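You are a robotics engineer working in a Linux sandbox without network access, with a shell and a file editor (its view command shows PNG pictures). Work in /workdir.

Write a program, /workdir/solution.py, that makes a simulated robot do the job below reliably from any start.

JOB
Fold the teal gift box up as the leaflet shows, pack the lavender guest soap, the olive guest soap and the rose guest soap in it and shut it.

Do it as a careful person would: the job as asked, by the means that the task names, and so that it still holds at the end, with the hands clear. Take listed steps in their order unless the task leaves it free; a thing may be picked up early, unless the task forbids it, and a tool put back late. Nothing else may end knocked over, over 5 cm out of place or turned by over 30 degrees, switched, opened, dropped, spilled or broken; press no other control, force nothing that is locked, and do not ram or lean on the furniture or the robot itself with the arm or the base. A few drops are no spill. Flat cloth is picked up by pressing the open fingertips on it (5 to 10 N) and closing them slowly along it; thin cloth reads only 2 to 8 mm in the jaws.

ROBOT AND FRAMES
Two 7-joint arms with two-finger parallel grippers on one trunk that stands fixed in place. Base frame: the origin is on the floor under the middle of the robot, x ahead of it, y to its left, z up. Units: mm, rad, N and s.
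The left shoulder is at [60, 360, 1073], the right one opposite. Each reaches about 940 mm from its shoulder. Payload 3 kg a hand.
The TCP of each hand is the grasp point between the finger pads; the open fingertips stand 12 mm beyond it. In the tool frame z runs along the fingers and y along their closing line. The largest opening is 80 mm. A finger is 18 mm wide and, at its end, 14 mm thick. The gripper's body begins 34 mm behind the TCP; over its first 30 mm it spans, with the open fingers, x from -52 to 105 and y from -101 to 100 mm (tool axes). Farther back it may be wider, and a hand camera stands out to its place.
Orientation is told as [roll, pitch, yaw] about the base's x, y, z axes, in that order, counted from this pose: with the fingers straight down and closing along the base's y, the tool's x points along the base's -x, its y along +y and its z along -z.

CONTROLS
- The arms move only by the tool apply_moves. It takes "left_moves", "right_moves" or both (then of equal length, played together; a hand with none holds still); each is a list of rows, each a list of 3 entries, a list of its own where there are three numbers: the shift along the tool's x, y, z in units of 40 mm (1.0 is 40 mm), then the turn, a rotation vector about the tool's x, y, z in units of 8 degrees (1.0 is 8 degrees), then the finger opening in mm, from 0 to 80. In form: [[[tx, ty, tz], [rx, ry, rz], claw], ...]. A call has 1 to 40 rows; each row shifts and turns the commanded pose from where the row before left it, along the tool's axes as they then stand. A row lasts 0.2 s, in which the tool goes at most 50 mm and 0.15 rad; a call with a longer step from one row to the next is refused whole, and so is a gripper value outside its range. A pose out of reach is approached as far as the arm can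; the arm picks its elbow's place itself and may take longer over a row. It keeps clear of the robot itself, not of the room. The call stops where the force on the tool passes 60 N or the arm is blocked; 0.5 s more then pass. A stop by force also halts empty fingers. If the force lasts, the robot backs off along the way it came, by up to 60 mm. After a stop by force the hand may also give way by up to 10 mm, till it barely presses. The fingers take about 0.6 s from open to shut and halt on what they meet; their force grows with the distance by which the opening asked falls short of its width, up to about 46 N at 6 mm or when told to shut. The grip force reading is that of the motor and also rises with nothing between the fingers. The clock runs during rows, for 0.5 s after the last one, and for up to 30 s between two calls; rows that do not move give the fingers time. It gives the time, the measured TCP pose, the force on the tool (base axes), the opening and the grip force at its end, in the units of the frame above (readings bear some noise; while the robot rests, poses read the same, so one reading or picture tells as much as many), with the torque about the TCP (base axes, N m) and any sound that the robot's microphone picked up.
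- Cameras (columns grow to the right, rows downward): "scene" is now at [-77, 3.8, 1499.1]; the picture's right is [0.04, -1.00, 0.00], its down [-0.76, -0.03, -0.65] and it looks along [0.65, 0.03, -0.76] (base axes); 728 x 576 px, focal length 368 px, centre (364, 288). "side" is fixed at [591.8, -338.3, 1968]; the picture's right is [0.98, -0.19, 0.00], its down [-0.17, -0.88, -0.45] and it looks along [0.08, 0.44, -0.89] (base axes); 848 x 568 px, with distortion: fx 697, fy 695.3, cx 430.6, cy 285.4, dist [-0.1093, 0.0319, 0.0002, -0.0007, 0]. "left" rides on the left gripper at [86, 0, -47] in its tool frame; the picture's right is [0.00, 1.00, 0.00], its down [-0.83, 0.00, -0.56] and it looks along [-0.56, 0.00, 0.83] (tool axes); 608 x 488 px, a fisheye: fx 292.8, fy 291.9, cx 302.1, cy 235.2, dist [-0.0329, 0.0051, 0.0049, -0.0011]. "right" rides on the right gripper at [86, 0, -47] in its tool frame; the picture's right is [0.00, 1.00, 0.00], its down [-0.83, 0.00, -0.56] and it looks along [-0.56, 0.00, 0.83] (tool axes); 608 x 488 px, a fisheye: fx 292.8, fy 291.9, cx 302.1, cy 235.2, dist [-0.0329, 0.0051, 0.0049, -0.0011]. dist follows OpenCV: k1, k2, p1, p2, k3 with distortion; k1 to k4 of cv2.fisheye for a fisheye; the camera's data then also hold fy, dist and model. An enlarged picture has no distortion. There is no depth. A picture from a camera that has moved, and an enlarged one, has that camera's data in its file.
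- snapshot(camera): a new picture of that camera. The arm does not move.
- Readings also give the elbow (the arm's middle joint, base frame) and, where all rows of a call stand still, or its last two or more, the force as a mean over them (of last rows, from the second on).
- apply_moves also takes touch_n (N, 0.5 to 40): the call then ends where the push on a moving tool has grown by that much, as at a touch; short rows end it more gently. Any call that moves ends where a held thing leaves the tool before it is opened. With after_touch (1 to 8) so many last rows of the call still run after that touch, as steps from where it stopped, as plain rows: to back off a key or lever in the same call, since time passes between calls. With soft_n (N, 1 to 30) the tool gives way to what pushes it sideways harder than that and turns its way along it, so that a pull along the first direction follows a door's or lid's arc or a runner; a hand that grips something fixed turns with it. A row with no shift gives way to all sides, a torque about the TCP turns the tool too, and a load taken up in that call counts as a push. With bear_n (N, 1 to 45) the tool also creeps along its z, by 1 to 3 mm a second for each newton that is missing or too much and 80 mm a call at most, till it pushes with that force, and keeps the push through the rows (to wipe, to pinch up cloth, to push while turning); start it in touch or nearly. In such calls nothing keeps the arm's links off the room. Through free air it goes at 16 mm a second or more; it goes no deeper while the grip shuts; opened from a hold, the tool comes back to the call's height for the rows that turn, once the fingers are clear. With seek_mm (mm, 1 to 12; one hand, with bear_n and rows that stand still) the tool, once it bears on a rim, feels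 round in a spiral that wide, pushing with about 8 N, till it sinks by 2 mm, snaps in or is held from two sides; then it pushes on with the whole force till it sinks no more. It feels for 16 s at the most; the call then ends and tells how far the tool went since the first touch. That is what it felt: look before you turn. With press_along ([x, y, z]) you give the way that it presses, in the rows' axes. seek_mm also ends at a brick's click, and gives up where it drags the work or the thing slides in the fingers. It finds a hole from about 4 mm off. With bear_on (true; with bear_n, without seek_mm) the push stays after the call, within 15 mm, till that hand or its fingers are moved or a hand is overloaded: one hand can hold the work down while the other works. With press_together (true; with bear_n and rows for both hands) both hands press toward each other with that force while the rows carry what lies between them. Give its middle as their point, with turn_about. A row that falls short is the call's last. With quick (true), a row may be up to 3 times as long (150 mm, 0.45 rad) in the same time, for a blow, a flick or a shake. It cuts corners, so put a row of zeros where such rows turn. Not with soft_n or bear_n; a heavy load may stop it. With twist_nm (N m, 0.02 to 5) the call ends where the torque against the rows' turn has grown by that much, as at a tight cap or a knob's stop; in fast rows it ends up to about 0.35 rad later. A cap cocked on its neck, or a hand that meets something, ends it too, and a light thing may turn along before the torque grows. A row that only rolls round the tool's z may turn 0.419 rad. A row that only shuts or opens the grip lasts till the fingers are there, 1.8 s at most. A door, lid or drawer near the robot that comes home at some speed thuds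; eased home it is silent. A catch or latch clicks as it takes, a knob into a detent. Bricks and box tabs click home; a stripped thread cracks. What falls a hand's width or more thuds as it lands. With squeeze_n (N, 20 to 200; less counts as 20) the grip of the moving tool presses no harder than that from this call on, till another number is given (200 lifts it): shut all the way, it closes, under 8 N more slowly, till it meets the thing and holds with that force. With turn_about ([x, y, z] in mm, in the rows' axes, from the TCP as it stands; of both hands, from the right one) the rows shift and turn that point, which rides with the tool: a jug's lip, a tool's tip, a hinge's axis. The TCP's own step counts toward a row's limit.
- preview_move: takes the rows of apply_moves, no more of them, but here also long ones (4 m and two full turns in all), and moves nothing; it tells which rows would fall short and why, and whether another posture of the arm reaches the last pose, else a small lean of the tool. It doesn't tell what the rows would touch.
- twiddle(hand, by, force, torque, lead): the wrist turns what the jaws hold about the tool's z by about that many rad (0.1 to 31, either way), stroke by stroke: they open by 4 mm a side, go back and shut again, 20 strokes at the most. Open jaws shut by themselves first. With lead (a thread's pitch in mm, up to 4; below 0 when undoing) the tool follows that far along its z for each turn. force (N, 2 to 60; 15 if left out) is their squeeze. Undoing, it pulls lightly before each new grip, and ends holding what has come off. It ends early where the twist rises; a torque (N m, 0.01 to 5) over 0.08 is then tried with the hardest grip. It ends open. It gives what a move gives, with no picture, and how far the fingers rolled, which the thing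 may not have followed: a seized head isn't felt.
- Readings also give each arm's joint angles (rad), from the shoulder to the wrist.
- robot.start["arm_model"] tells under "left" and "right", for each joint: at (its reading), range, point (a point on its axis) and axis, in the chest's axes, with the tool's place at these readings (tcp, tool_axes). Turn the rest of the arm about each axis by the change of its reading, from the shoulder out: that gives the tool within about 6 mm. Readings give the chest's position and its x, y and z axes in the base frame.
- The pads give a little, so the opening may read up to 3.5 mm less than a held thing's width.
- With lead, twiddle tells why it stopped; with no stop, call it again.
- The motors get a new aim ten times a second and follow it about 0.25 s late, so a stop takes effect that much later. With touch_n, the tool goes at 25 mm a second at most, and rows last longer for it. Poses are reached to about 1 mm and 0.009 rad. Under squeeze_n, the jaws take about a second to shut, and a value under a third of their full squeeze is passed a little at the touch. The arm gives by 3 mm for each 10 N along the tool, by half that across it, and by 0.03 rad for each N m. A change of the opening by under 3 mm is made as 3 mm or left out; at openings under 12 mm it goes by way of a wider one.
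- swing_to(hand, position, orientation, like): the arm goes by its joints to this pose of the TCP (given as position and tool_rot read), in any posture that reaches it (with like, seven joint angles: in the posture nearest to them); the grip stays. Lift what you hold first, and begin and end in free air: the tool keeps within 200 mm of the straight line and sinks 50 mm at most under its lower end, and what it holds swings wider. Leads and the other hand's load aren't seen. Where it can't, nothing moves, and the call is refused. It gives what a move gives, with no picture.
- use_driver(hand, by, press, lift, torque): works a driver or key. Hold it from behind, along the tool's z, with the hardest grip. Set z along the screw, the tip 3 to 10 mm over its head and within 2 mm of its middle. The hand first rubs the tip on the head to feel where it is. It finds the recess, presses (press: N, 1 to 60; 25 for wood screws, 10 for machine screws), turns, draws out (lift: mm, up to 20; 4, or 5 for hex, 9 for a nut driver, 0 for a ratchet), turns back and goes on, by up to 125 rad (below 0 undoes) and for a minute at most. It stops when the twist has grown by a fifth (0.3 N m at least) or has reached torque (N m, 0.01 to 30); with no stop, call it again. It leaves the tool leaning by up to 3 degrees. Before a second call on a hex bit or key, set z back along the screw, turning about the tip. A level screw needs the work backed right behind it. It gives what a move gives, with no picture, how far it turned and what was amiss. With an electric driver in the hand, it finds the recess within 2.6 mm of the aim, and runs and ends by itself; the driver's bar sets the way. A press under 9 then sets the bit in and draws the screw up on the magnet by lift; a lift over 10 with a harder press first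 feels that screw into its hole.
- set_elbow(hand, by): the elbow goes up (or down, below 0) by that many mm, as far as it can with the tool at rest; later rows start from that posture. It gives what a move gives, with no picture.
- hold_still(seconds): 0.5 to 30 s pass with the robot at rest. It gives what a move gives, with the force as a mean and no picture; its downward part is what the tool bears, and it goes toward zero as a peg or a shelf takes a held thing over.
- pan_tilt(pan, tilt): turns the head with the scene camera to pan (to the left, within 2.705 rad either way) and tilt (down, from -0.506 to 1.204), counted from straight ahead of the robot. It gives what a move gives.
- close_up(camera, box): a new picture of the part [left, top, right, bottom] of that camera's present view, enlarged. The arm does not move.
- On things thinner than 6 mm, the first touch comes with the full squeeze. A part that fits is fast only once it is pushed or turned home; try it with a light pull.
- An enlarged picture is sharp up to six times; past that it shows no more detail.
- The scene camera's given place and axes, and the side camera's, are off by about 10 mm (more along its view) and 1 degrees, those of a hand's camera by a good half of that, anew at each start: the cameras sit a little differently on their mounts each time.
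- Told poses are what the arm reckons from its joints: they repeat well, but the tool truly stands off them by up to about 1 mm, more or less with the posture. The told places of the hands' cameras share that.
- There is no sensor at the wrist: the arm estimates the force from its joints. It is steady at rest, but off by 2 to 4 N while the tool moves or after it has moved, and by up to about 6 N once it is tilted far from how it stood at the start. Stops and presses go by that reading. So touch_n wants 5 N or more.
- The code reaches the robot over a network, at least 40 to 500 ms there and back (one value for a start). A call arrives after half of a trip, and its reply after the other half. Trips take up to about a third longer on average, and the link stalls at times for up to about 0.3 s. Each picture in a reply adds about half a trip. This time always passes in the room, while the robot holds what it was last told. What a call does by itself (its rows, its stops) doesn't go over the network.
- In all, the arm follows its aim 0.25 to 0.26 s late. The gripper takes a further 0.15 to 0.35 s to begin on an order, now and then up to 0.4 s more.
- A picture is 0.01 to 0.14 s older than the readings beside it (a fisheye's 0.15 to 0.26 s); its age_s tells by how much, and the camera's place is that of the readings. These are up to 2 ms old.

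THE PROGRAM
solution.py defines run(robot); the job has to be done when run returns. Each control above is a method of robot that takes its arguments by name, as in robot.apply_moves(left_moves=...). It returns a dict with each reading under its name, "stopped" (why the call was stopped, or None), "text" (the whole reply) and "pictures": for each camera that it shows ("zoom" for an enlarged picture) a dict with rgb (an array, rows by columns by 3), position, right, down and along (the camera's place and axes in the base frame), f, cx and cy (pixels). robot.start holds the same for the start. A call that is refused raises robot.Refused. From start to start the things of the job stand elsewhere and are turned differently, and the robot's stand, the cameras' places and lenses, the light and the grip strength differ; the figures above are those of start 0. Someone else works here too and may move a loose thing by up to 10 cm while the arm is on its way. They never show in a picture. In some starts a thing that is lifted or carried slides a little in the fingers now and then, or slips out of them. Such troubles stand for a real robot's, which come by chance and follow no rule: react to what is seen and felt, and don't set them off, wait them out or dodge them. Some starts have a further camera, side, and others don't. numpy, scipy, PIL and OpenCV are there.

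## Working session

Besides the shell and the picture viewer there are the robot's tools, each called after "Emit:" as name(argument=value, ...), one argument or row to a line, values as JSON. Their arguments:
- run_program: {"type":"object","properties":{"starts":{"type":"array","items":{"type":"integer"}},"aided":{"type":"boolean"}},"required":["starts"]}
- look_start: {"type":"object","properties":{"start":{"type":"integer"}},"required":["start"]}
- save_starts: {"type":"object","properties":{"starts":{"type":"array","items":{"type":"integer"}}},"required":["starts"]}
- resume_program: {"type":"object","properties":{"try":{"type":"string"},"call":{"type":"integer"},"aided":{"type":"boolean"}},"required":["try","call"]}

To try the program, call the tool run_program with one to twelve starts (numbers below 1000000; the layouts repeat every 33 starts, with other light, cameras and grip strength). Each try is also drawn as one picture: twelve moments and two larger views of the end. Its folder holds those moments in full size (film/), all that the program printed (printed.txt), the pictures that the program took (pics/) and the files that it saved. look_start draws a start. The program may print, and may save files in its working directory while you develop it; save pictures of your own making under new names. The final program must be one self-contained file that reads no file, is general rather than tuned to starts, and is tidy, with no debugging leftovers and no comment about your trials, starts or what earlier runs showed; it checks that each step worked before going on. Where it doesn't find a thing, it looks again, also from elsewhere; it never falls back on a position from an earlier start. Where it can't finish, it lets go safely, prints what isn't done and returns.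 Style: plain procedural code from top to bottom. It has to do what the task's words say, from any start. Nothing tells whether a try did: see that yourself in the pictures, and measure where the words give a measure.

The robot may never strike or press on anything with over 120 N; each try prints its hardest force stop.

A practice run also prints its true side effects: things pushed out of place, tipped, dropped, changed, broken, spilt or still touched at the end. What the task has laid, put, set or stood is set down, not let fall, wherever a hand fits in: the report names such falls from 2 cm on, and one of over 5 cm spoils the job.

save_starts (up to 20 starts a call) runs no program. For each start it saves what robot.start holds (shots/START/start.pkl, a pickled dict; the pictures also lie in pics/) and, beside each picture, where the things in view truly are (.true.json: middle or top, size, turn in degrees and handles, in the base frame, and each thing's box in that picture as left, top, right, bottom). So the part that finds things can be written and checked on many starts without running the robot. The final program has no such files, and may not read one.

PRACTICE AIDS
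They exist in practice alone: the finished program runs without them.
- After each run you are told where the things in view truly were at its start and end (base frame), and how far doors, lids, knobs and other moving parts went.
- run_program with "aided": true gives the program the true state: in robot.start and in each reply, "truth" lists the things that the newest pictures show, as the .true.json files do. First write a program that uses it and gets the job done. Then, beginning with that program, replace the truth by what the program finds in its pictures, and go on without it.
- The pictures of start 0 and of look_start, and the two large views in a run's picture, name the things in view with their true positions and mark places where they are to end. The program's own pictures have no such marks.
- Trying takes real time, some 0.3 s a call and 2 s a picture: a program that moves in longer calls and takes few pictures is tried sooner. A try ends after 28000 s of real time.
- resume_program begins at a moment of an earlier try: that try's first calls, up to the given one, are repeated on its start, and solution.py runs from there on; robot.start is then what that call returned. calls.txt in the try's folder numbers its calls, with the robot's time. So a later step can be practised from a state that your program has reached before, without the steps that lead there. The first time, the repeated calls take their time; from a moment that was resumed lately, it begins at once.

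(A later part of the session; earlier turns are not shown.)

```bash
cd /workdir && tail -n 8 /tmp/new_layout.txt; echo; tail -n 8 /tmp/new_moved.txt; ls runs | tail -n 14
```

```text
144 mean pushes 6.958333333333333 fails 0 close shaves 1
('runs/074_start668', 0, 6, 25, 30, -10, -29, [664.0, 241.0, -177.0])

144 mean pushes 5.916666666666667 fails 4 close shaves 6
('runs/060_start74', 1, 4, 23, -309, 0, -25, [765.0, 148.0, -1.0])
('runs/061_start106', 0, 11, 4, 5, -7, -23, [792.0, 368.0, 28.0])
('runs/061_start107', 0, 10, 24, -278, 13, -24, [755.0, 195.0, -18.0])
('runs/062_start72', 0, 18, 15, -499, -10, -25, [765.0, 321.0, -173.0])
('runs/074_start667', 0, 15, 4, 6, -7, -24, [776.0, 317.0, 62.0])
('runs/076_start701', 0, 22, 24, -396, 25, -25, [777.0, 174.0, 8.0])
088_start27
089_start27
090_start729
090_start730
090_start739
090_start741
090_start742
090_start744
090_start746
090_start750
090_start751
090_start753
090_start755
090_start757
```

```bash
cd /workdir && sed -n 1,560p solution.py
```

```text
"""Folds the teal gift box as its leaflet shows, packs the three guest soaps in it and shuts it.

Lengths are in mm and angles in degrees. The box's frame has its origin under the middle of the
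box's floor, with x along the long side, y toward the lid and z up.
"""
from functools import partial
from itertools import product
from types import SimpleNamespace

import cv2
import numpy as np
from scipy.optimize import least_squares
from scipy.spatial.transform import Rotation

HANDS = ("left", "right")
SHOULDER = {"left": np.array([60.0, 360.0]), "right": np.array([60.0, -360.0])}
PARK = {"left": (350.0, 480.0, 1060.0), "right": (345.0, -280.0, 1110.0)}
PARKED_ELBOW = {"left": 55, "right": 0}
ELBOW_OUT = {"left": 42, "right": 18}  # leaves room between the wrists where both hands work on the box
UP = np.array([0.0, 0.0, 1.0])
TIP = (0.0, 0.0, 12.0)  # between the fingertips, in the tool's frame
FINGER_HALF_WIDTH = 8.7
FINGER_THICKNESS = 13.0
TOUCH_GAP = 0.6  # how far the hand gives way after it has stopped at a touch

S = SimpleNamespace()  # the robot, its last readings and what is known of the things


class Stuck(Exception):
    """A step cannot go on."""


# ---------------------------------------------------------------- geometry

def cos(angle):
    return np.cos(np.radians(angle))


def sin(angle):
    return np.sin(np.radians(angle))


def toward(heading):
    return np.stack([cos(heading), sin(heading), np.zeros_like(heading)], -1)


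def heading_of(vector):
    return np.degrees(np.arctan2(vector[..., 1], vector[..., 0]))


def wrap(angle, period=360):
    return (angle + period / 2) % period - period / 2


def length(vector):
    return np.linalg.norm(vector, axis=-1)


def frame(place=(0, 0, 0), turn=(0, 0, 0)):
    matrix = np.eye(4)
    matrix[:3, :3] = Rotation.from_rotvec(np.radians(turn)).as_matrix()
    matrix[:3, 3] = place
    return matrix


def turned_about(point, turn):
    return frame(point, turn) @ frame(-np.asarray(point))


def turn_of(matrix):
    return np.degrees(Rotation.from_matrix(matrix[:3, :3]).as_rotvec())


def carried(matrix, points):
    return np.asarray(points) @ matrix[:3, :3].T + matrix[:3, 3]


# ---------------------------------------------------------------- the box

CARD = 3.0
BACK_CREASE = np.array([0.0, 61.7, 1.5])
LID_CREASE = np.array([0.0, 61.7, 49.5])  # with the back wall up
FRONT = -58.0  # y of the middle of the finished front wall
RIM = 51.0
BACK_BEND = 42.5  # the angle that the back wall springs back to from square
KEPT_BEND = 0.58  # the part of a deep bend that stays when the card springs back
BALANCE = np.array([0.0, 46.0, 0.0])  # the flat blank's centre of mass
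SIDES = {"left": -1, "right": 1}


def make_panels():
    """Each panel's parent, a point of its crease, the way it points and its outline, all as laid flat."""
    def whole(half):
        return half + [(-x, y) for x, y in reversed(half)]

    panels = {
        "floor": (None, (0, 0), (0, 1), whole([(96.5, -61.6), (96.5, 61.7)])),
        "front wall": ("floor", (0, -61.6), (0, -1), whole([(96.5, -109.6), (96.5, -61.6)])),
        "wall top": ("front wall", (0, -109.6), (0, -1), whole([(93.8, -116.4), (93.8, -109.6)])),
        "inner wall": ("wall top", (0, -116.4), (0, -1),
                       whole([(35, -162.2), (38, -165), (68, -165), (71, -162.2), (91, -162.2), (93.8, -116.4)])),
        "back wall": ("floor", (0, 61.7), (0, 1), whole([(96.5, 61.7), (96.5, 109.7)])),
        "lid": ("back wall", (0, 109.7), (0, 1), whole([(92, 109.7), (92, 222.7)])),
        "flap": ("lid", (0, 222.7), (0, 1), whole([(87, 222.7), (75, 262.7)])),
    }
    for side, s in SIDES.items():
        for part, parent, crease, out, outline in (
                ("side", "floor", (96.5, 0), (1, 0), [(96.5, -58.2), (144.4, -58.2), (144.4, 58.2), (96.5, 58.2)]),
                ("front ear", f"{side} side", (120, -58.2), (0, -1),
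                 [(99.5, -58.2), (99.5, -117.8), (132.6, -117.8), (142.5, -98), (142.5, -58.2)]),
                ("back ear", f"{side} side", (120, 58.2), (0, 1),
                 [(142.5, 58.2), (142.5, 94), (132.6, 114), (99.5, 114), (99.5, 58.2)]),
                ("wing", "lid", (92, 180), (1, 0),
                 [(92, 115), (103, 119), (118, 135), (129, 154), (132, 165), (132, 200.5), (92, 216.5)])):
            panels[f"{side} {part}"] = (parent, (s * crease[0], crease[1]), (s * out[0], out[1]),
                                        [(s * x, y) for x, y in outline[::s]])
    return panels


PANELS = make_panels()


def ground_frame():
    """The box's frame as it would be with the floor on the table."""
    return frame((S.box["x"], S.box["y"], S.box["z"]), (0, 0, S.box["yaw"]))


def tray_frame():
    """The frame of the box's floor. Tipped by 0 the box stands on its floor, and by 1 it rests on its back wall."""
    return ground_frame() @ turned_about(BACK_CREASE, (-S.box["tipped"] * S.box["back wall"], 0, 0))


def box_faces():
    """Both faces of each panel in the base frame, anticlockwise as seen from outside."""
    placed = {None: tray_frame()}
    faces = []
    for name, (parent, crease, out, outline) in PANELS.items():
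        placed[name] = placed[parent] @ turned_about((*crease, CARD / 2), S.box[name] * np.cross((*out, 0), UP))
        under = np.pad(np.array(outline, float), ((0, 0), (0, 1)))
        faces += [carried(placed[name], under + CARD * UP), carried(placed[name], under[::-1])]
    return faces


# ---------------------------------------------------------------- moving

def tool(hand):
    matrix = frame(S.read[hand + "_position"] - S.height_error[hand] * UP)
    matrix[:3, :3] = Rotation.from_euler("xyz", S.read[hand + "_tool_rot"]).as_matrix() * [-1, 1, -1]
    return matrix


def where(hand, corner=TIP):
    """Where a corner of the hand is, in the box's frame."""
    return carried(np.linalg.inv(ground_frame()) @ tool(hand), corner)


def attitude(heading, lean=(0, 0)):
    """Tool axes with the fingers down, the camera toward the heading and the wrist leant toward x and y."""
    z = -np.array([*np.tan(np.radians(lean)), 1.0])
    z /= length(z)
    y = np.cross(z, toward(heading))
    y /= length(y)
    return np.column_stack([np.cross(y, z), y, z])


def spot(point, axes, opening, corner=TIP, within=None):
    """A waypoint that puts a corner of the hand on a point of the box's frame, or of the frame given."""
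    matrix = frame(np.asarray(point) - axes @ corner)
    matrix[:3, :3] = axes
    return (ground_frame() if within is None else within) @ matrix, opening


def shifted(hand, shift=(0, 0, 0), opening=None):
    """A waypoint at a shift, along the box's axes, from where the hand is aimed."""
    return frame(ground_frame()[:3, :3] @ shift) @ S.aim[hand], S.opening[hand] if opening is None else opening


def play(paths, **options):
    """Runs one row for each waypoint of each hand's path, and tells whether the hands got to the end."""
    moves = {}
    for hand, path in paths.items():
        rows = moves[hand + "_moves"] = []
        for pose, opening in path:
            step = np.linalg.inv(S.aim[hand]) @ pose
            rows.append([(step[:3, 3] / 40).tolist(), (turn_of(step) / 8).tolist(), float(opening)])
            S.aim[hand], S.opening[hand] = pose, opening
    S.read = S.robot.apply_moves(**moves, **options)
    S.clicks += str(S.read.get("heard", "")).count("click")
    arrived = not S.read["stopped"]
    for hand in paths:
        force = length(S.read[hand + "_ft_force"])
        miss = np.linalg.inv(tool(hand)) @ S.aim[hand]
        arrived = arrived and length(miss[:3, 3]) < 5 + 0.35 * force and length(turn_of(miss)) < 5
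        # Under a load the tool stands off its aim, and the next rows count from the aim.
        if not arrived or force < 5 or "bear_n" in options:
            S.aim[hand] = tool(hand)
    return arrived


def move(hand, *waypoints, step=35, **options):
    """Goes straight from waypoint to waypoint, and tells whether the hand got to the end."""
    path, last = [], S.aim[hand]
    for pose, opening in waypoints:
        leg = np.linalg.inv(last) @ pose
        shift, turn = leg[:3, 3], turn_of(leg)
        rows = int(max(length(shift) / step, length(turn) / 8)) + 1
        path += [(last @ frame(shift * k / rows, turn * k / rows), opening) for k in range(1, rows + 1)]
        last = pose
    return all(play({hand: path[k:k + 40]}, **options) for k in range(0, len(path), 40))


def go(hand, *waypoints, **options):
    """A move that has to get to its end. A small miss is made up for."""
    arrived = move(hand, *waypoints, **options)
    if not arrived and not S.read["stopped"] and length((tool(hand) - waypoints[-1][0])[:3, 3]) < 12:
        arrived = move(hand, waypoints[-1], **options)
    if not arrived:
        raise Stuck(f"the {hand} hand did not get where it was sent ({S.read['stopped'] or 'it fell short'})")


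def grip(hand, opening, **options):
    """Opens or shuts the fingers and gives the opening that they came to."""
    move(hand, shifted(hand, opening=opening), **options)
    return S.read[hand + "_gripper_width"]


def touch_down(hand, depth, step=1.5):
    if move(hand, shifted(hand, -depth * UP), step=step, touch_n=6) or not S.read["stopped"]:
        raise Stuck(f"the {hand} hand felt nothing under it")


def bear(hand, force, along=-UP, **options):
    """Presses along a direction of the box's frame."""
    along = tool(hand)[:3, :3].T @ ground_frame()[:3, :3] @ along
    play({hand: [shifted(hand)] * 6}, bear_n=force, press_along=along.tolist(), **options)


def wait(seconds):
    S.read = S.robot.hold_still(seconds=seconds)


def rise(hand, height):
    """Lifts the fingertips to a height over the table, first easing off what they press on."""
    if length(S.read[hand + "_ft_force"]) > 8:
        move(hand, shifted(hand, 20 * UP), step=8)
        S.aim[hand] = tool(hand)
    if where(hand)[2] < height - 5:
        move(hand, shifted(hand, (height - where(hand)[2]) * UP), step=20)


def wrist_turn(hand, pose):
    """How far the wrist is turned from the middle of its range."""
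    return wrap(heading_of(pose[:3, 0]) - heading_of(SHOULDER[hand] - pose[:2, 3]) - 45 * SIDES[hand])


def clear_height():
    return max(100, np.vstack(box_faces())[:, 2].max() - S.box["z"] + 50)


def posture(hand, pose, swivel):
    """Joint angles, in rad, that put the tool at a pose with the elbow swung outward by an angle."""
    model, side = S.arm_model[hand], SIDES[hand]

    def misses(angles):
        link, joints = frame(S.read["chest position"]), []
        for point, axis, turn in zip(model["point"], np.array(model["axis"]), np.degrees(angles - model["at"])):
            joints.append(carried(link, point))
            link = link @ turned_about(point, turn * axis)
        elbow, wrist = joints[3] - joints[0], joints[4] - joints[0]
        out = np.cross(wrist, UP)
        swung = np.degrees(np.arctan2(side * elbow @ out, elbow @ np.cross(out, wrist) / length(wrist)))
        askew = link[:3, :3] @ np.transpose(model["tool_axes"]) - pose[:3, :3]
        return [*(carried(link, model["tcp"]) - pose[:3, 3]), *(100 * askew.ravel()), swung - swivel]

    bearing = side * heading_of(pose[:2, 3] - SHOULDER[hand])
    guess = [bearing - 1.6 * swivel, 45, 1.5 * swivel, 120, -1.5 * swivel, 55, -side * wrist_turn(hand, pose) - 45]
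    angles = least_squares(misses, np.radians(guess), max_nfev=40).x
    if swivel and angles[1] < 0:  # the shoulder's three joints give the same posture in two ways
        angles[:3] = angles[:3] * [1, -1, 1] + [np.pi, 0, np.pi]
    middle = np.mean(model["range"], 1)
    return middle + wrap(angles - middle, 2 * np.pi)


def swing(hand, pose, swivel=0):
    """Goes through free air by the joints, and tells whether the robot found a way."""
    orientation = Rotation.from_matrix(pose[:3, :3] * [-1, 1, -1]).as_euler("xyz")
    try:
        S.read = S.robot.swing_to(hand=hand, position=pose[:3, 3].tolist(), orientation=orientation.tolist(),
                                  like=posture(hand, pose, swivel).tolist())
    except S.robot.Refused:
        return False
    S.aim[hand] = tool(hand)
    return True


def is_parked(hand):
    return length(tool(hand)[:3, 3] - PARK[hand]) < 10


def travel(hand, waypoint, height=None, elbow_out=True):
    """Goes up, across and down to a waypoint, with the wrist turning the way that its joint allows."""
    height, (end, opening) = height or clear_height(), waypoint
    over = frame(max(0, S.box["z"] + height - carried(end, TIP)[2]) * UP) @ end
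    way = over[:3, 3] - PARK[hand]
    if is_parked(hand) and length(way) > 10:
        move(hand, (frame(0.4 * way) @ S.aim[hand], opening), step=45)
        swing(hand, frame(-0.08 * way) @ over, ELBOW_OUT[hand] * elbow_out)
    rise(hand, height)
    start = S.aim[hand]
    turn = wrist_turn(hand, end) - wrist_turn(hand, start)
    turn += wrap(heading_of(end[:3, 0]) - heading_of(start[:3, 0]) - turn)
    halfway = frame((over[:3, 3] - start[:3, 3]) / 2) @ turned_about(start[:3, 3], turn / 2 * UP) @ start
    go(hand, *[(pose, opening) for pose in ([halfway] if abs(turn) > 120 else []) + [over, end]])


def park(*hands):
    """Takes the arms out of the scene camera's view of the work."""
    hands = [hand for hand in hands if not is_parked(hand)]
    for hand in hands:
        rise(hand, clear_height() + 20)
    for hand in hands:
        pose, opening = spot(PARK[hand], attitude(180), S.opening[hand], (0, 0, 0), np.eye(4))
        swing(hand, frame(0.4 * (tool(hand)[:3, 3] - PARK[hand])) @ pose, PARKED_ELBOW[hand])
        travel(hand, (pose, opening))


# ---------------------------------------------------------------- seeing

TEAL_RATIO = 1.42  # the box's green and blue are over this many times its red


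def make_view(camera, picture):
    pose = frame(picture["position"])
    pose[:3, :3] = np.column_stack([picture["right"], picture["down"], picture["along"]])
    rgb = cv2.GaussianBlur(picture["rgb"].astype(np.float32), (0, 0), 0.8)
    return SimpleNamespace(camera=camera, pose=pose, rgb=rgb, fisheye=picture.get("dist"),
                           focal=np.array([picture["f"], picture.get("fy", picture["f"])]),
                           centre=np.array([picture["cx"], picture["cy"]]) - 0.5)


def snapshot(camera):
    return make_view(camera, S.robot.snapshot(camera=camera)["pictures"][camera])


def close_up(points, margin):
    """An enlarged view from the scene camera round these points."""
    pixels = project(S.scene, points)
    margin = margin / scale(S.scene, points).mean()
    size = S.scene.rgb.shape[1::-1]
    box = np.clip([pixels.min(0) - margin, pixels.max(0) + margin], 0, size).astype(int)
    return make_view("scene", S.robot.close_up(camera="scene", box=box.ravel().tolist())["pictures"]["zoom"])


def camera_pose(view):
    mount = S.mount[view.camera]
    return view.pose @ frame(mount[:3], mount[3:])


def project(view, points):
    local = carried(np.linalg.inv(camera_pose(view)), points)
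    across, depth = local[..., :2], local[..., 2:]
    if view.fisheye is None:
        return view.centre + view.focal * across / np.maximum(depth, 1)
    radius = length(across)[..., None] + 1e-9
    angle = np.arctan2(radius, depth)
    return view.centre + view.focal * across / radius * angle * np.polyval([*view.fisheye[::-1], 1], angle ** 2)


def seen_at(view, pixel, z):
    """The point at this height that a pixel shows."""
    across = (pixel - view.centre) / view.focal
    if view.fisheye is not None:
        angles = np.linspace(0, 1.5, 100)
        angle = np.interp(length(across), angles * np.polyval([*view.fisheye[::-1], 1], angles ** 2), angles)
        across = across * np.tan(angle) / (length(across) + 1e-9)
    eye = camera_pose(view)
    ray = eye[:3, :3] @ [*across, 1]
    return eye[:3, 3] + ray * (eye[2, 3] - z) / max(-ray[2], 0.05)


def scale(view, points):
    """The mm that a pixel spans at these points."""
    return length(points - view.pose[:3, 3]) / view.focal[0]


def sample(image, pixels, outside=np.nan):
    pixels = pixels.astype(np.float32)
    return cv2.remap(image, pixels[..., 0], pixels[..., 1], cv2.INTER_LINEAR, borderValue=(outside,) * 3)


def tealness(rgb, ratio=TEAL_RATIO):
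    """Above zero where the colour is the box's."""
    return rgb @ np.array([-ratio, 0.5, 0.5], np.float32)


def silhouette(view, faces):
    mask = np.zeros(view.rgb.shape[:2], np.float32)
    corners = np.round(project(view, np.vstack(faces)) * 8).astype(np.int32)
    for outline in np.split(corners, np.cumsum([len(face) for face in faces])[:-1]):
        cv2.fillPoly(mask, [outline], 1, shift=3)
    return mask


def in_sight(view, faces):
    """Whether a face, or each of several, is turned to the camera."""
    normals = np.cross(faces, np.roll(faces, -1, -2)).sum(-2)
    return (normals * (view.pose[:3, 3] - faces[..., 0, :])).sum(-1) > 0


def rim_faces(top, bottom):
    """The faces that join a top face to a bottom face."""
    return np.stack([np.roll(bottom[::-1], 1, 0), bottom[::-1], top, np.roll(top, 1, 0)], 1)


def middle_of(block):
    return np.array([block[key] for key in "xyz"])


def block_faces(block):
    """The faces of a soap or of the shut box, the top one first."""
    pose = frame(middle_of(block), block["yaw"] * UP)
    half = np.array(block["size"]) / 2 - 0.7  # its edges are rounded
    ring = np.array([(1, -1, 0), (1, 1, 0), (-1, 1, 0), (-1, -1, 0)])
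    top, bottom = carried(pose, (ring + UP) * half), carried(pose, (ring[::-1] - UP) * half)
    return [top, bottom, *rim_faces(top, bottom)]


def match_outline(view, field, shape, reach):
    """Pairs points on a shape's outline with the nearest places where the field falls through zero.

    Gives a function that tells how far each pair is apart, and the share of the outline that was found.
    """
    faces = shape()
    corners = np.vstack(faces)
    blends, first = [], 0
    for face in faces:
        if in_sight(view, face):
            for k in range(len(face)):
                a, b = first + k, first + (k + 1) % len(face)
                count = int(length(corners[a] - corners[b]) / 4)
                blends += [(a, b, (j + 0.5) / count) for j in range(count)]
        first += len(face)
    a, b, part = (np.array(column) for column in zip(*blends))
    points = corners[a] + (corners[b] - corners[a]) * part[:, None]
    pixels, size = project(view, points), scale(view, points)
    along = project(view, points + (corners[b] - corners[a]) / 100) - pixels
    normals = along[:, ::-1] * [-1, 1] / length(along)[:, None]

    def across(image, offsets):
        return sample(image, pixels[:, None] + (normals / size[:, None])[:, None] * offsets[:, None])

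    on_outline = across(silhouette(view, faces), np.array([2.5, 6.0])).max(1) < 0.5
    if shape is box_faces:  # the card's cut edges are brown, and hide the outline where they lie before it
        rims = np.vstack([rim_faces(*pair) for pair in zip(faces[::2], faces[1::2])])
        on_outline &= across(silhouette(view, rims[in_sight(view, rims)]), np.array([-1.0, -3.0])).max(1) < 0.5
    offsets = np.linspace(-reach, reach, 41)
    profile = across(field, offsets)
    falls = (profile[:, :-1] > 0) & (profile[:, 1:] <= 0)
    found = np.flatnonzero(on_outline & falls.any(1))
    if len(found) == 0:
        return lambda: np.zeros(0), 0.0
    nearest = np.where(falls, abs(offsets[:-1]), np.inf).argmin(1)[found]
    # The edge itself lies at the middle of the field's fall.
    nearby = np.linspace(-4, 4, 17) * size[found, None] + offsets[nearest, None]
    profile = sample(field, pixels[found, None] + (normals / size[:, None])[found, None] * nearby[..., None], 0)
    fall = np.maximum(-np.diff(profile), 1e-3) ** 2
    seen = (fall * (nearby[:, 1:] + nearby[:, :-1]) / 2).sum(1) / fall.sum(1)

    def misses():
        now = np.vstack(shape())
        moved = project(view, now[a] + (now[b] - now[a]) * part[:, None]) - pixels
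        return ((moved * normals).sum(1) * size)[found] - seen

    return misses, len(found) / max(1, on_outline.sum())


def adjust(unknowns, measures, tolerance):
    """Changes the unknowns, each (holder, key, spread), till the measures are least, heeding no outliers."""
    guess = np.array([holder[key] for holder, key, _ in unknowns], float)
    stiffness = np.array([spread ** -2.0 for _, _, spread in unknowns])

    def misses(values):
        for (holder, key, _), value in zip(unknowns, values):
            holder[key] = value
        return np.concatenate([measure() for measure in measures])

    values = guess
    miss = misses(values)
    slopes = np.array([(misses(values + nudge) - miss) / 0.05 for nudge in 0.05 * np.eye(len(guess))])
    for _ in range(4):
        weighted = slopes / (1 + (miss / tolerance) ** 2)
        values = values - np.linalg.solve(weighted @ slopes.T + np.diag(stiffness),
                                          weighted @ miss + stiffness * (values - guess))
        miss = misses(values)


def fit(view, field, shape, unknowns, reach):
    """Fits a shape to a view, and gives the share of its outline that then agrees with the picture."""
    for width in np.geomspace(reach, 3, 7):
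        adjust(unknowns, [match_outline(view, field, shape, width)[0]], width / 3)
    return match_outline(view, field, shape, 2.5)[1]


def best_of(trials):
    return max(trials, key=lambda trial: trial[0])


def place_unknowns(thing):
    return [(thing, "x", 50), (thing, "y", 50), (thing, "yaw", 20)]


def overlap(view, faces, patch):
    mask = silhouette(view, faces) > 0
    return (mask & patch).sum() / max(1, (mask | patch).sum())


def search_box(view, know_height):
    """Lays the box, as it is folded now, on the teal patch of a view that is most like it."""
    teal = cv2.morphologyEx((tealness(view.rgb) > 0).astype(np.uint8), cv2.MORPH_CLOSE, np.ones((3, 3)))
    cv2.fillPoly(teal, cv2.findContours(teal, cv2.RETR_EXTERNAL, cv2.CHAIN_APPROX_SIMPLE)[0], 1)
    _, labels, stats, centres = cv2.connectedComponentsWithStats(teal)
    before, eye = dict(S.box), view.pose[2, 3]
    best = (0, before)
    for label in 1 + np.argsort(-stats[1:, cv2.CC_STAT_AREA])[:3]:
        if length(seen_at(view, centres[label], before["z"])[:2]) > 1200:
            continue
        for yaw in range(-180, 180, 8):
            S.box.update(zip("xy", seen_at(view, centres[label], before["z"])), z=before["z"], yaw=yaw)
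            for _ in range(3):
                drawn = cv2.moments(silhouette(view, box_faces()), True)
                if drawn["m00"] == 0:
                    break
                middle = seen_at(view, np.array([drawn["m10"], drawn["m01"]]) / drawn["m00"], S.box["z"])
                if not know_height:
                    too_large = np.sqrt(drawn["m00"] / stats[label, cv2.CC_STAT_AREA])
                    S.box["z"] = eye - np.clip((eye - S.box["z"]) * too_large, 450, 1100)
                for key, change in zip("xy", seen_at(view, centres[label], S.box["z"]) - middle):
                    S.box[key] += change
            best = best_of([best, (overlap(view, box_faces(), labels == label), dict(S.box))])
    S.box.update(best[1] if best[0] > 0.7 else before)
    return best[0] > 0.7


# ---------------------------------------------------------------- room on the table

CELL = 5
MAP_CORNER = np.array([100, -800])
MAP_SIZE = (220, 360)
BOARD_BORDER = 50  # the soaps' board, which looks much like the table, reaches this far beyond them
FRICTION_RADIUS = 150
REACH_PER_DEGREE = 3.2  # what the fingertips gain in reach when the wrist leans back
# Points on the blank's edge to push at, with the heading into the card.
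PUSH_POINTS = [(144.4, -35, 180), (144.4, 35, 180), (142.5, -80, 180), (142.5, 78, 180), (132, 183, 180),
               (0, -162.2, 90), (53, -165, 90), (0, 262.7, 270), (58, 262.7, 270)]

# What each stage needs: the box's yaw against the arms' line of approach, and points of the box's plan
# that have to be free, to lie on the table, and to be within reach of each wrist.
BLANK = [(91, -165), (140, -112), (144, -40), (144, 35), (140, 110), (132, 200), (75, 263), (0, 263), (0, -165),
         (50, -80), (50, 0), (50, 90), (50, 180)]
ON_THE_WAY = {"room": BLANK, "support": [(60, 46), (35, -5), (35, 100)]}
```

```bash
cd /workdir && sed -n 560,1080p solution.py
```

```text
ON_THE_WAY = {"room": BLANK, "support": [(60, 46), (35, -5), (35, 100)]}
FOR_WALLS = {"yaw": -90, "room": BLANK + [(180, -90), (180, 0), (180, 90), (70, -200)],
             "support": [(50, -38), (96, 0), (96, 220)],
             "left": [(-50, 98), (-165, 90), (-150, -63)], "right": [(65, 0), (150, 90), (150, -63), (60, -185)]}
TRAY = [(98, -63), (98, -20), (98, 25), (98, 70), (98, 115), (129, 155), (132, 200), (75, 263), (25, 263),
        (0, 150), (0, 30), (0, -63), (50, -63)]
FOR_WINGS = {"yaw": 90, "tipped": 1, "room": TRAY + [(170, 182), (60, 300)], "support": [(96, -30), (85, 215)],
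             "left": [(0, 70), (150, 182), (40, 143)], "right": [(-108, 195), (-150, 182), (-60, 290)]}
FOR_LID = {"yaw": 0, "tipped": 0, "room": TRAY + [(40, -110), (0, 300)], "support": [(70, -62), (70, 200)],
           "left": [(45, 0), (-45, 0), (0, 330)], "right": [(45, 0), (-45, 0), (0, -200)]}


def distance_from(mask, pitch=CELL):
    return cv2.distanceTransform((~mask).astype(np.uint8), cv2.DIST_L2, 5) * pitch


def broad_parts(mask, width):
    return cv2.morphologyEx(mask.astype(np.uint8), cv2.MORPH_OPEN, np.ones((width, width)))


def map_table():
    """Maps how far each place lies inside the table's edge, and how far from the other things on it."""
    cells = MAP_CORNER + CELL * np.indices(MAP_SIZE).T
    pixels = project(S.scene, np.insert(cells.astype(float), 2, S.box["z"], -1))
    from_box = distance_from(sample(silhouette(S.scene, box_faces()), pixels, 0) > 0.5)
    colour = np.log(cv2.blur(sample(S.scene.rgb, pixels, 0), (3, 3)) + 1)
    colour -= np.median(colour[(from_box > 15) & (from_box < 60)], 0)
    shade = colour.mean(-1)
    bare = (length(colour - shade[..., None]) < 0.12) & (shade > -0.35) | (from_box < 15)
    labels = cv2.connectedComponents(broad_parts(bare, 13), connectivity=4)[1]
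    top = ((labels == np.median(labels[from_box == 0])) & (from_box > 50)).astype(np.uint8)
    top = cv2.fillConvexPoly(top, cv2.convexHull(cv2.findNonZero(top)), 1) > 0
    S.inside = distance_from(~top) - distance_from(top)
    S.room = distance_from(broad_parts((S.inside > 20) & ~bare, 6) > 0)


def mapped(table_map, points):
    cells = np.clip((points - MAP_CORNER) / CELL + 0.5, 0, np.array(MAP_SIZE) - 1).astype(int)
    return table_map[cells[..., 1], cells[..., 0]]


def box_place():
    return np.array([S.box["x"], S.box["y"], S.box["yaw"]])


def laid(places, points):
    """Where points of the box's plan lie on the table, for each of its places (x, y, yaw)."""
    x, y, yaw = np.moveaxis(places, -1, 0)[..., None]
    a, b = np.asarray(points).T
    return np.stack([x + a * cos(yaw) - b * sin(yaw), y + a * sin(yaw) + b * cos(yaw)], -1)


def mirrored(points):
    return points + [(-x, y) for x, y in points]


def reach_margin(hand, points):
    distance = length(points - SHOULDER[hand])
    return np.minimum(np.minimum(790 - distance, distance - 312), points[..., 0] - 290)


def table_margin(places, needs):
    """By how many mm each place gives the room and the support that a stage of the work needs."""
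    room = mapped(S.room, laid(places, mirrored(needs["room"]))).min(-1) - BOARD_BORDER
    return np.minimum(room, mapped(S.inside, laid(places, mirrored(needs["support"]))).min(-1) - 10)


def merit(places, needs):
    """How well each place suits a stage of the work: about its least margin in mm."""
    margins = [table_margin(places, needs), np.full(places.shape[:-1], 50)]
    margins += [reach_margin(hand, laid(places, needs[hand])).min(-1) for hand in HANDS]
    between_arms = np.mean([heading_of(places[..., :2] - SHOULDER[hand]) for hand in HANDS], 0)
    askew = wrap(places[..., 2] - between_arms - needs["yaw"])
    return -8 * np.logaddexp.reduce(-np.array(margins) / 8) - (askew / 8) ** 2


def best_place(needs, slid=True):
    """The best place for a stage of the work, with a straight way free if the box is to be slid there."""
    places = np.mgrid[380:860:10, -250:500:10, -20:51:5].reshape(3, -1).T + [0, 0, needs["yaw"]]
    merits = merit(places, needs)
    way = places - box_place()
    way[:, 2] = wrap(way[:, 2])
    for part in (0.2, 0.4, 0.6, 0.8) if slid else ():
        room = mapped(S.room, laid(box_place() + part * way, mirrored(TRAY))).min(-1)
        merits += np.minimum(0, room - BOARD_BORDER - 10)
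    return places[np.argmax(merits - length(way) / 100)].astype(float)


def push_result(contact, heading, distance):
    """How a push on a point of the flat blank shifts and turns it, in the box's frame."""
    arm = np.append(contact, 0) - BALANCE
    spin = np.cross(arm, toward(heading)) / FRICTION_RADIUS ** 2
    travel_of_middle = distance / length(toward(heading) + np.cross(spin, arm))
    turn = np.degrees(spin * travel_of_middle)
    result = frame(travel_of_middle * toward(heading + turn[2] / 2)) @ turned_about(BALANCE, turn)
    return np.append(result[:2, 3], turn[2])


def plan_push(goal):
    """The first of the few pushes that bring the flat blank nearest to a place, or None if none would help."""
    pushes = [(contact, inward, inward + slant, distance, lean)
              for x, y, normal in PUSH_POINTS for contact, inward in (((x, y), normal), ((-x, y), 180 - normal))
              for slant, distance, lean in product((-20, 0, 20), (12, 25, 45, 75, 110), (0, 16))]
    contacts, inwards, _, _, leans = map(np.array, zip(*pushes))
    fingers = contacts - 25 * toward(inwards)[:, :2]
    wrists = fingers + REACH_PER_DEGREE * leans[:, None] * toward(inwards)[:, :2]
    halves, results = (np.array([push_result(contact, heading, part * distance)
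                                 for contact, _, heading, distance, _ in pushes]) for part in (0.5, 1))

    def after(places, changes):
        return np.dstack([laid(places, changes[:, :2]), places[:, 2:] + changes[:, 2]])

    def remaining(places):
        off = places - goal
        return np.hypot(length(off[..., :2]), 2.6 * wrap(off[..., 2]))

    def risk(margin):
        return np.maximum(0, 30 - margin) ** 2 / 20

    places, spent, firsts = box_place()[None], np.zeros(1), None
    best = (remaining(places[0]) + min(150, risk(merit(places[0], FOR_WALLS))), None)
    for _ in range(7):
        ends = after(places, results)
        margin = np.minimum(table_margin(ends, ON_THE_WAY), table_margin(after(places, halves), ON_THE_WAY))
        margin = np.minimum(margin, mapped(S.room, laid(places, fingers)) - BOARD_BORDER)
        starts = laid(places, wrists)
        strokes = np.array([starts, starts + ends[..., :2] - places[:, None, :2]])
        reaches = np.array([reach_margin(hand, strokes).min(0) for hand in HANDS])
        too_far = reaches.max(0) < (10 if firsts is None else 25)
        if firsts is None:
            too_far |= [contact in S.failed_pushes for contact, *_ in pushes]
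            pushes = [(HANDS[k], *push) for k, push in zip(reaches[:, 0].argmax(0), pushes)]
        costs = (spent[:, None] + 5 + leans + risk(margin) + 1000 * too_far).ravel()
        ends = ends.reshape(-1, 3)
        order = np.argsort(costs + remaining(ends))[:3000]
        order = order[np.sort(np.unique(np.round(ends[order] / [14, 14, 5]), axis=0, return_index=True)[1])][:100]
        firsts = order if firsts is None else firsts[order // len(pushes)]
        places, spent = ends[order], costs[order]
        best = min(best, (spent[0] + remaining(places)[0], pushes[firsts[0]]), key=lambda plan: plan[0])
    return best[1]


# ---------------------------------------------------------------- finding the box

def mount_unknowns(camera):
    return [(S.mount[camera], k, 10 if k < 3 else 1) for k in range(6)]


def box_field(view):
    """A view's tealness, with allowance for a warm colour cast on the box."""
    colours = view.rgb[(silhouette(view, box_faces()) > 0) & (tealness(view.rgb, 1.3) > 5)]
    if len(colours) < 2000:
        return tealness(view.rgb)
    red, green, blue = np.median(colours, 0)
    return tealness(view.rgb, min(TEAL_RATIO, 0.75 * (green + blue) / 2 / (red + 1)))


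def fit_box(view, unknowns, reach):
    return fit(view, box_field(view), box_faces, unknowns, reach)


def box_close_up():
    return close_up(np.vstack(box_faces()), 60)


def view_from_above(hand, point, aside=0, turn=0, height=185):
    """A view of a point on the table from the hand's camera."""
    out = point[:2] - SHOULDER[hand]
    heading = heading_of(out) + 180
    out = out + (85 * toward(heading + turn) + aside * toward(heading + 90))[:2]
    place = SHOULDER[hand] + out * np.clip(length(out), 330, 740) / length(out)
    above = spot((*place, S.box["z"] + height), attitude(heading + turn), 80, within=np.eye(4))
    travel(hand, above, elbow_out=False)
    return snapshot(hand)


def views_of_the_table():
    """One view after another, for as long as something is not found."""
    S.scene = snapshot("scene")
    yield S.scene
    for hand, x, y in (("right", 560, -200), ("left", 650, 50), ("left", 600, 350)):
        yield view_from_above(hand, np.array([x, y]), height=230)
        park(hand)


def read_creases(view, panels):
    """Finds how far these panels are folded, up to the angles given, and gives the share of the outline seen."""
    teal = box_field(view) > 0
    for name, most in 3 * list(panels.items()):
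        scores = {}
        for S.box[name] in np.linspace(0, most, 19):
            scores[S.box[name]] = overlap(view, box_faces(), teal) + S.box[name] / 20000
        S.box[name] = max(scores, key=scores.get)
    return fit_box(view, place_unknowns(S.box) + [(S.box, name, 1) for name in panels], 8)


def expect(angles):
    """Notes how far panels are about to be folded, for the next look to check."""
    S.box.update(angles)
    S.unchecked.update(angles)


def half_folded():
    return {name: angle / 2 for name, angle in S.unchecked.items() if name in PANELS}


def match_box():
    """Tries the box as expected, a little out of place and half folded. Gives the best share seen and that box."""
    park(*HANDS)
    before, view, trials = dict(S.box), box_close_up(), []
    panels = {name: angle for name, angle in S.unchecked.items() if name in PANELS}
    stances = (0, 1) if "tipped" in S.unchecked else [S.box["tipped"]]
    for shape, tipped, reach in product(({}, half_folded()), stances, (5, 30)):
        S.box.update({**before, **shape}, tipped=tipped)
        fit_box(view, place_unknowns(S.box), reach)
        trials.append((read_creases(view, panels) - 0.03 * bool(shape), dict(S.box)))
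    S.box.update(before)
    return best_of(trials)


def look():
    """Finds where the box is now, and how far the panels that were last worked on are folded."""
    if 0 < S.box["back wall"] < BACK_BEND + 3 and not S.box["tipped"]:
        S.unchecked.setdefault("back wall", BACK_BEND)  # it sags under the open lid's weight
    before, sprung = dict(S.box), {**S.box, **half_folded()}
    trials = [(0.65, None), match_box()]
    if best_of(trials)[0] < 0.78:
        loose = {name: before[name] for name in PANELS if before[name] not in (0, 90)}
        if before["tipped"]:
            loose.pop("back wall", None)
        if before["back wall"]:
            loose["tipped"] = 1
        S.unchecked = {**loose, **S.unchecked}
        trials.append(match_box())
        for view in views_of_the_table():
            for shape in (before, sprung):
                S.box.update(shape)
                trials += [match_box()] if search_box(view, True) else []
            if best_of(trials)[1]:
                break
    found = best_of(trials)[1]
    S.box.update(found or before)
    if not found:
        raise Stuck("the box is not to be seen as it should be")
    S.unchecked = {}


def box_has_moved():
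    """Whether the box has left its known place, as far as that shows with an arm over it."""
    view = box_close_up()
    field = box_field(view)
    astray = (field > 0) & (silhouette(view, box_faces()) == 0)
    return astray.sum() > 0.05 * (field > 0).sum() and match_outline(view, field, box_faces, 4)[1] < 0.3


def align_scene_camera():
    """Corrects the scene camera's place so that it shows the box where the left hand's camera did."""
    park(*HANDS)
    view = box_close_up()
    fit_box(view, mount_unknowns("scene")[3:], 45)
    return fit_box(view, mount_unknowns("scene"), 10) > 0.6


def survey():
    """Finds the flat blank, feels the table's height, and uses the blank to correct the cameras' places."""
    S.mount = {camera: np.zeros(6) for camera in ("scene", *HANDS)}
    for hand in HANDS:
        out = tool(hand)[:2, 3] - SHOULDER[hand]
        go(hand, (frame((*(out * (340 / length(out) - 1)), 0)) @ tool(hand), 80))
    park(*HANDS)
    if not any(search_box(view, view.camera != "scene") for view in views_of_the_table()):
        raise Stuck("the flat box is nowhere to be seen")
    park(*HANDS)
    first_view = box_close_up()
    fit_box(first_view, place_unknowns(S.box) + [(S.box, "z", 50)], 15)
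    middle = carried(ground_frame(), BALANCE)
    travel("left", spot(middle + 70 * UP, attitude(180), 0, within=np.eye(4)))
    touch_down("left", 120, step=4)
    rise("left", where("left")[2] + 8)
    touch_down("left", 30, step=1)
    S.box["z"] += where("left")[2] - CARD - TOUCH_GAP

    views = [view_from_above("left", middle, aside, turn) for aside, turn in ((100, 50), (-100, 50), (0, -110))]
    fit_box(views[2], place_unknowns(S.box), 45)
    for width in np.geomspace(25, 3, 8):
        matches = [match_outline(view, box_field(view), box_faces, width) for view in views]
        adjust(place_unknowns(S.box) + mount_unknowns("left"), [misses for misses, _ in matches], width / 3)
    if (min(share for _, share in matches) < 0.5 or not align_scene_camera()
            or match_outline(first_view, box_field(first_view), box_faces, 8)[1] < 0.6):
        raise Stuck("the views of the flat box do not agree")
    map_table()


# ---------------------------------------------------------------- folding the walls

EDGE_GIVE = 2  # how far the card's edge yields to the fingertips


def sag(point):
    """How far the card may hang down at a point of the box's frame, by how far that lies beyond the table."""
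    overhang = -mapped(S.inside, carried(ground_frame(), point)[:2])
    return np.interp(overhang, [20, 80], [0, 6])


def leading_corner(axes, out, opening=0):
    """The edge of the fingertips that leads when they move against the direction out."""
    across = -np.round(axes.T @ out)[:2] * [FINGER_HALF_WIDTH, FINGER_THICKNESS + opening / 2]
    return (*across, TIP[2])


def come_down(hand, point, axes, gap, corner=TIP, least_sag=0):
    """Lowers the shut fingers beside the card to just clear of the table, and tells whether they felt it."""
    travel(hand, spot(point + 8 * UP, axes, 0, corner))
    on_table = not move(hand, shifted(hand, -13 * UP), step=1, touch_n=5)
    if not on_table:
        gap -= max(least_sag, sag(point))
    elif where(hand, corner)[2] > 5:
        raise Stuck("the fingers came down on something")
    else:
        S.height_error[hand] += where(hand, corner)[2] - TOUCH_GAP
        S.aim[hand] = tool(hand)
    move(hand, spot(point + (TOUCH_GAP + gap) * UP, axes, 0, corner))
    return on_table


def push_blank(hand, contact, inward, heading, distance, lean):
    """Pushes the flat blank along the table by its edge."""
    facing = 180 + 55 * SIDES[hand] - S.box["yaw"]
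    axes = attitude(facing + wrap(inward - facing, 180), lean * toward(inward)[:2])
    edge, corner = np.append(contact, 0), leading_corner(axes, -toward(inward))
    gap, path = 1.3, []
    S.failed_pushes.append(contact)
    on_table = come_down(hand, edge - 14 * toward(inward), axes, gap, corner)
    S.failed_pushes.clear()
    for part in np.linspace(0, 1, 9):
        x, y, turn = push_result(contact, heading, part * distance)
        pushed = frame((x, y, 0), turn * UP)
        height = TOUCH_GAP + gap - (0 if on_table else sag(carried(pushed, edge)))
        path.append(spot(edge + height * UP, axes, 0, corner, ground_frame() @ pushed))
    move(hand, *path, step=5, touch_n=10)
    x, y, turn = push_result(contact, heading, max(0, (where(hand, corner) - edge) @ toward(heading)))
    S.box["x"], S.box["y"] = laid(box_place(), [(x, y)])[0]
    S.box["yaw"] += turn
    move(hand, shifted(hand, 3 * UP - 8 * toward(inward)))


def place_blank():
    """Pushes the blank to where both hands can work on it, and corrects the cameras' places there."""
    goal = best_place(FOR_WALLS, slid=False)
    good = min(25, merit(goal, FOR_WALLS) - 6)
    for _ in range(16):
        push = plan_push(goal) if merit(box_place(), FOR_WALLS) < good else None
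        if push is None:
            break
        push_blank(*push)
        look()
    if merit(box_place(), FOR_WALLS) < good - 25:
        raise Stuck("the flat box is not where both hands reach it")
    middle = carried(ground_frame(), BALANCE)
    if (fit_box(view_from_above("left", middle), place_unknowns(S.box), 10) < 0.5 or not align_scene_camera()
            or fit_box(view_from_above("right", middle), mount_unknowns("right"), 30) < 0.5):
        raise Stuck("the views of the flat box do not agree")


def side_of(hand):
    """The sign of the box's x on this hand's side."""
    return SIDES[hand] if sin(S.box["yaw"]) < 0 else -SIDES[hand]


def other(hand):
    return HANDS[1 - HANDS.index(hand)]


def outward(hand, lean, turn=0):
    """The attitude in which the two hands fit side by side: the camera and the wrist to the outside."""
    return attitude(90 - 90 * side_of(hand) + turn, (side_of(hand) * lean, 0))


def press_on(hand, point, axes, opening, force, corner=TIP):
    travel(hand, spot(point + 12 * UP, axes, opening, corner))
    touch_down(hand, 20)
    if where(hand, corner)[2] > point[2] + 9:
        raise Stuck(f"the {hand} hand came down on something")
    bear(hand, force, bear_on=True)


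def hold_down(hand, x, y, lean, opening, force=25):
    """Presses the card to the table, x from the middle on the hand's own side."""
    press_on(hand, (side_of(hand) * x, y, CARD), outward(hand, lean), opening, force)


def lift_edge(hand, crease, out, width, heading, angle):
    """Presses the fingertips against a flat panel's edge and takes it up, so that it stays off the table.

    Gives how much farther out than expected the edge was felt.
    """
    axes = attitude(heading, -3 * out[:2])
    corner = leading_corner(axes, out)
    for gap, least_sag in ((0.8, 0), (0.6, 4), (0.4, 6)):
        come_down(hand, crease + (width + 6) * out, axes, gap, corner, least_sag)
        bear(hand, 12, -out)
        resistance = S.read[hand + "_ft_force"] @ ground_frame()[:3, :3] @ out
        farther = (where(hand, corner) - crease) @ out - width + EDGE_GIVE
        caught = resistance > 6 and farther > -7
        if caught:
            # The arc widens a little, so that the pressure eases and the card does not buckle.
            arc = [(width + a / 40) * (sin(a) * UP + cos(a) * out) - width * out for a in range(3, angle + 1, 3)]
            move(hand, *[shifted(hand, shift) for shift in arc], step=4)
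        move(hand, spot(crease + (width + 16) * out + 30 * UP, axes, 0, corner), step=12)
        S.aim[hand] = tool(hand)
        if caught:
            return farther
    raise Stuck("the fingers did not catch the card's edge")


def behind_panel(width, angle):
    """How far out from the crease and how high the fingertips stand to push a panel over to this angle."""
    radius = np.interp(angle, [70, 90, 110], [width, width - 8, width - 12])
    out = radius * cos(angle) + CARD / 2 * sin(angle) - np.interp(angle, [0, 70, 130, 170], [3, 0, 0, 6])
    return out, max(2.5, radius * sin(angle) + CARD / 2 * (1 - cos(angle)) - np.interp(angle, [70, 90], [8, 0]))


def fold_panel(hand, name, crease, out, width, headings, lean, angle, seconds):
    """Lifts a flat panel, pushes it well past where it is to stay, and holds it while the crease sets."""
    def at(along, height, part):
        axes = attitude(headings[1], (side_of(hand) * lean * min(1, part), 0))
        return spot(crease + along * out + height * UP, axes, 0, leading_corner(axes, out))

    out, lies_flat = toward(out), S.box[name] < 15
    expect({name: KEPT_BEND * angle})
    if lies_flat:
        S.edge_error[name] = lift_edge(hand, crease, out, width, headings[0], 45)
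    else:
        travel(hand, at(width + 16, 30, 0))
    crease = crease + min(2, S.edge_error.get(name, 0)) * out
    go(hand, at(width + 16, 30, 0), at(width + 8, 2.5, 0))
    move(hand, *[at(*behind_panel(width, a), a / 90) for a in range(10, angle + 1, 5)], step=5, touch_n=16)
    if (where(hand) - crease) @ out > behind_panel(width, angle - 15)[0] + 22:
        raise Stuck(f"the {name} was not pushed far enough")
    wait(seconds)
    rise(hand, 100)
    look()
    if S.box[name] < KEPT_BEND * angle - 20:
        raise Stuck(f"the {name} did not stay folded")


def fold_side(hand):
    hold_down(other(hand), 50, 0, 12, 50, 22)
    out = 90 - 90 * side_of(hand)
    fold_panel(hand, f"{hand} side", (side_of(hand) * 96.5, 0, 0), out, 48, (270, out), 12, 135, 6)


def fold_ear(hand, end, angle):
    """Straddles the side with open fingers and draws the ear at its front (-1) or back (1) end in."""
    side = side_of(hand)

    def at(a, opening, shift=(0, 0, 0)):
        axes = outward(hand, np.interp(a, [110, 140], [12, 5]), -side * end * np.interp(a, [10, 60], [28, 8]))
        radius = np.interp(a, [90, 91, 120, 170], [46, 28.6, 28.6, 60])
        off = np.interp(a, [130, 160], [1.5, 4.5])
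        point = ([100, 58.2, 0] + radius * toward(a + 90) + off * toward(a)) * [side, end, 0]
        point -= axes @ [FINGER_HALF_WIDTH * (1 if a > 90 else -1), opening / 2 * np.sign(axes[1, 1] * end), 0]
        point[2] = np.interp(a, [30, 60, 120, 150], [14, 17, 17, 11])
        return spot(point + shift, axes, opening)

    expect({f"{hand} {'back' if end > 0 else 'front'} ear": KEPT_BEND * angle})
    travel(hand, at(-10, 80, (side * 12, 0, 48)), 100)
    go(hand, at(-10, 80), step=8, touch_n=10)
    move(hand, *[at(a, 80) for a in range(0, 61, 10)], step=5, touch_n=12)
    grip(hand, 40)
    move(hand, *[at(a, 40) for a in range(90, angle + 1, 10)], step=5, touch_n=18)
    if length(tool(hand)[:3, 3] - at(angle, 40)[0][:3, 3]) > 14:
        raise Stuck("the ear was not drawn in far enough")
    if end > 0:
        wait(5)
    move(hand, *[at(a, 40) for a in range(angle, 109, -10)], step=5)
    move(hand, at(80, 80), at(60, 80), step=5)
    rise(hand, 100)


def fold_ears(hand):
    hold_down(other(hand), 22 if S.box[f"{other(hand)} back ear"] > 45 else 45, 0, 12, 40, 20)
    expect({f"{hand} side": 73})
    fold_ear(hand, 1, 150)
    fold_ear(hand, -1, 130)
    look()


def roll_front():
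    """Folds the front wall up and the inner wall over it, and presses the tabs home."""
    hold_down("left", 8, 98, 10, 80)
    crease, out, width = np.array([53, -109.6, 0]), toward(270), 55
    lies_flat = S.box["front wall"] + S.box["wall top"] < 20
    expect({"front wall": 90, "wall top": 90, "inner wall": 90})

    def leading(y, z, lean=0):
        axes = attitude(0, (10, -lean))
        return spot((66, y, z), axes, 44, leading_corner(axes, out, 44))

    def backing(z, lean, opening, slack=0):
        """The outer finger holds the front wall upright while the inner one turns the inner wall down."""
        return spot((66, FRONT - 5 - slack, z), attitude(0, (10, -lean)), opening, (0, max(opening, 10) / 2, TIP[2]))

    arc = [behind_panel(width, a) for a in range(15, 81, 5)]
    sweep = [leading(-61.6 - 72 * cos(a), 73 * sin(a), min(42, a - 35)) for a in range(48, 109, 12)]
    if lies_flat:
        lift_edge("right", crease, out, width, 0, 60)
    else:
        travel("right", leading(-205, 30))
    go("right", leading(-205, 30), leading(-200, 6), leading(-175, 5), step=8)
    move("right", *[leading(crease[1] - along, height) for along, height in arc], step=5, touch_n=15)
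    # The inner finger carries the walls up till the outer one is behind the front wall.
    for _ in range(3):
        move("right", *sweep, backing(39, 35, 36), step=5, touch_n=20)
        if where("right")[1] > -55:
            break
        move("right", *sweep[:-2][::-1], step=10)
    else:
        raise Stuck("the front wall does not come up")
    # An ear that the inner wall has drawn in blocks it, and springs back when the wall is eased.
    for force in (22, 25, 28, 31, 34, 34):
```

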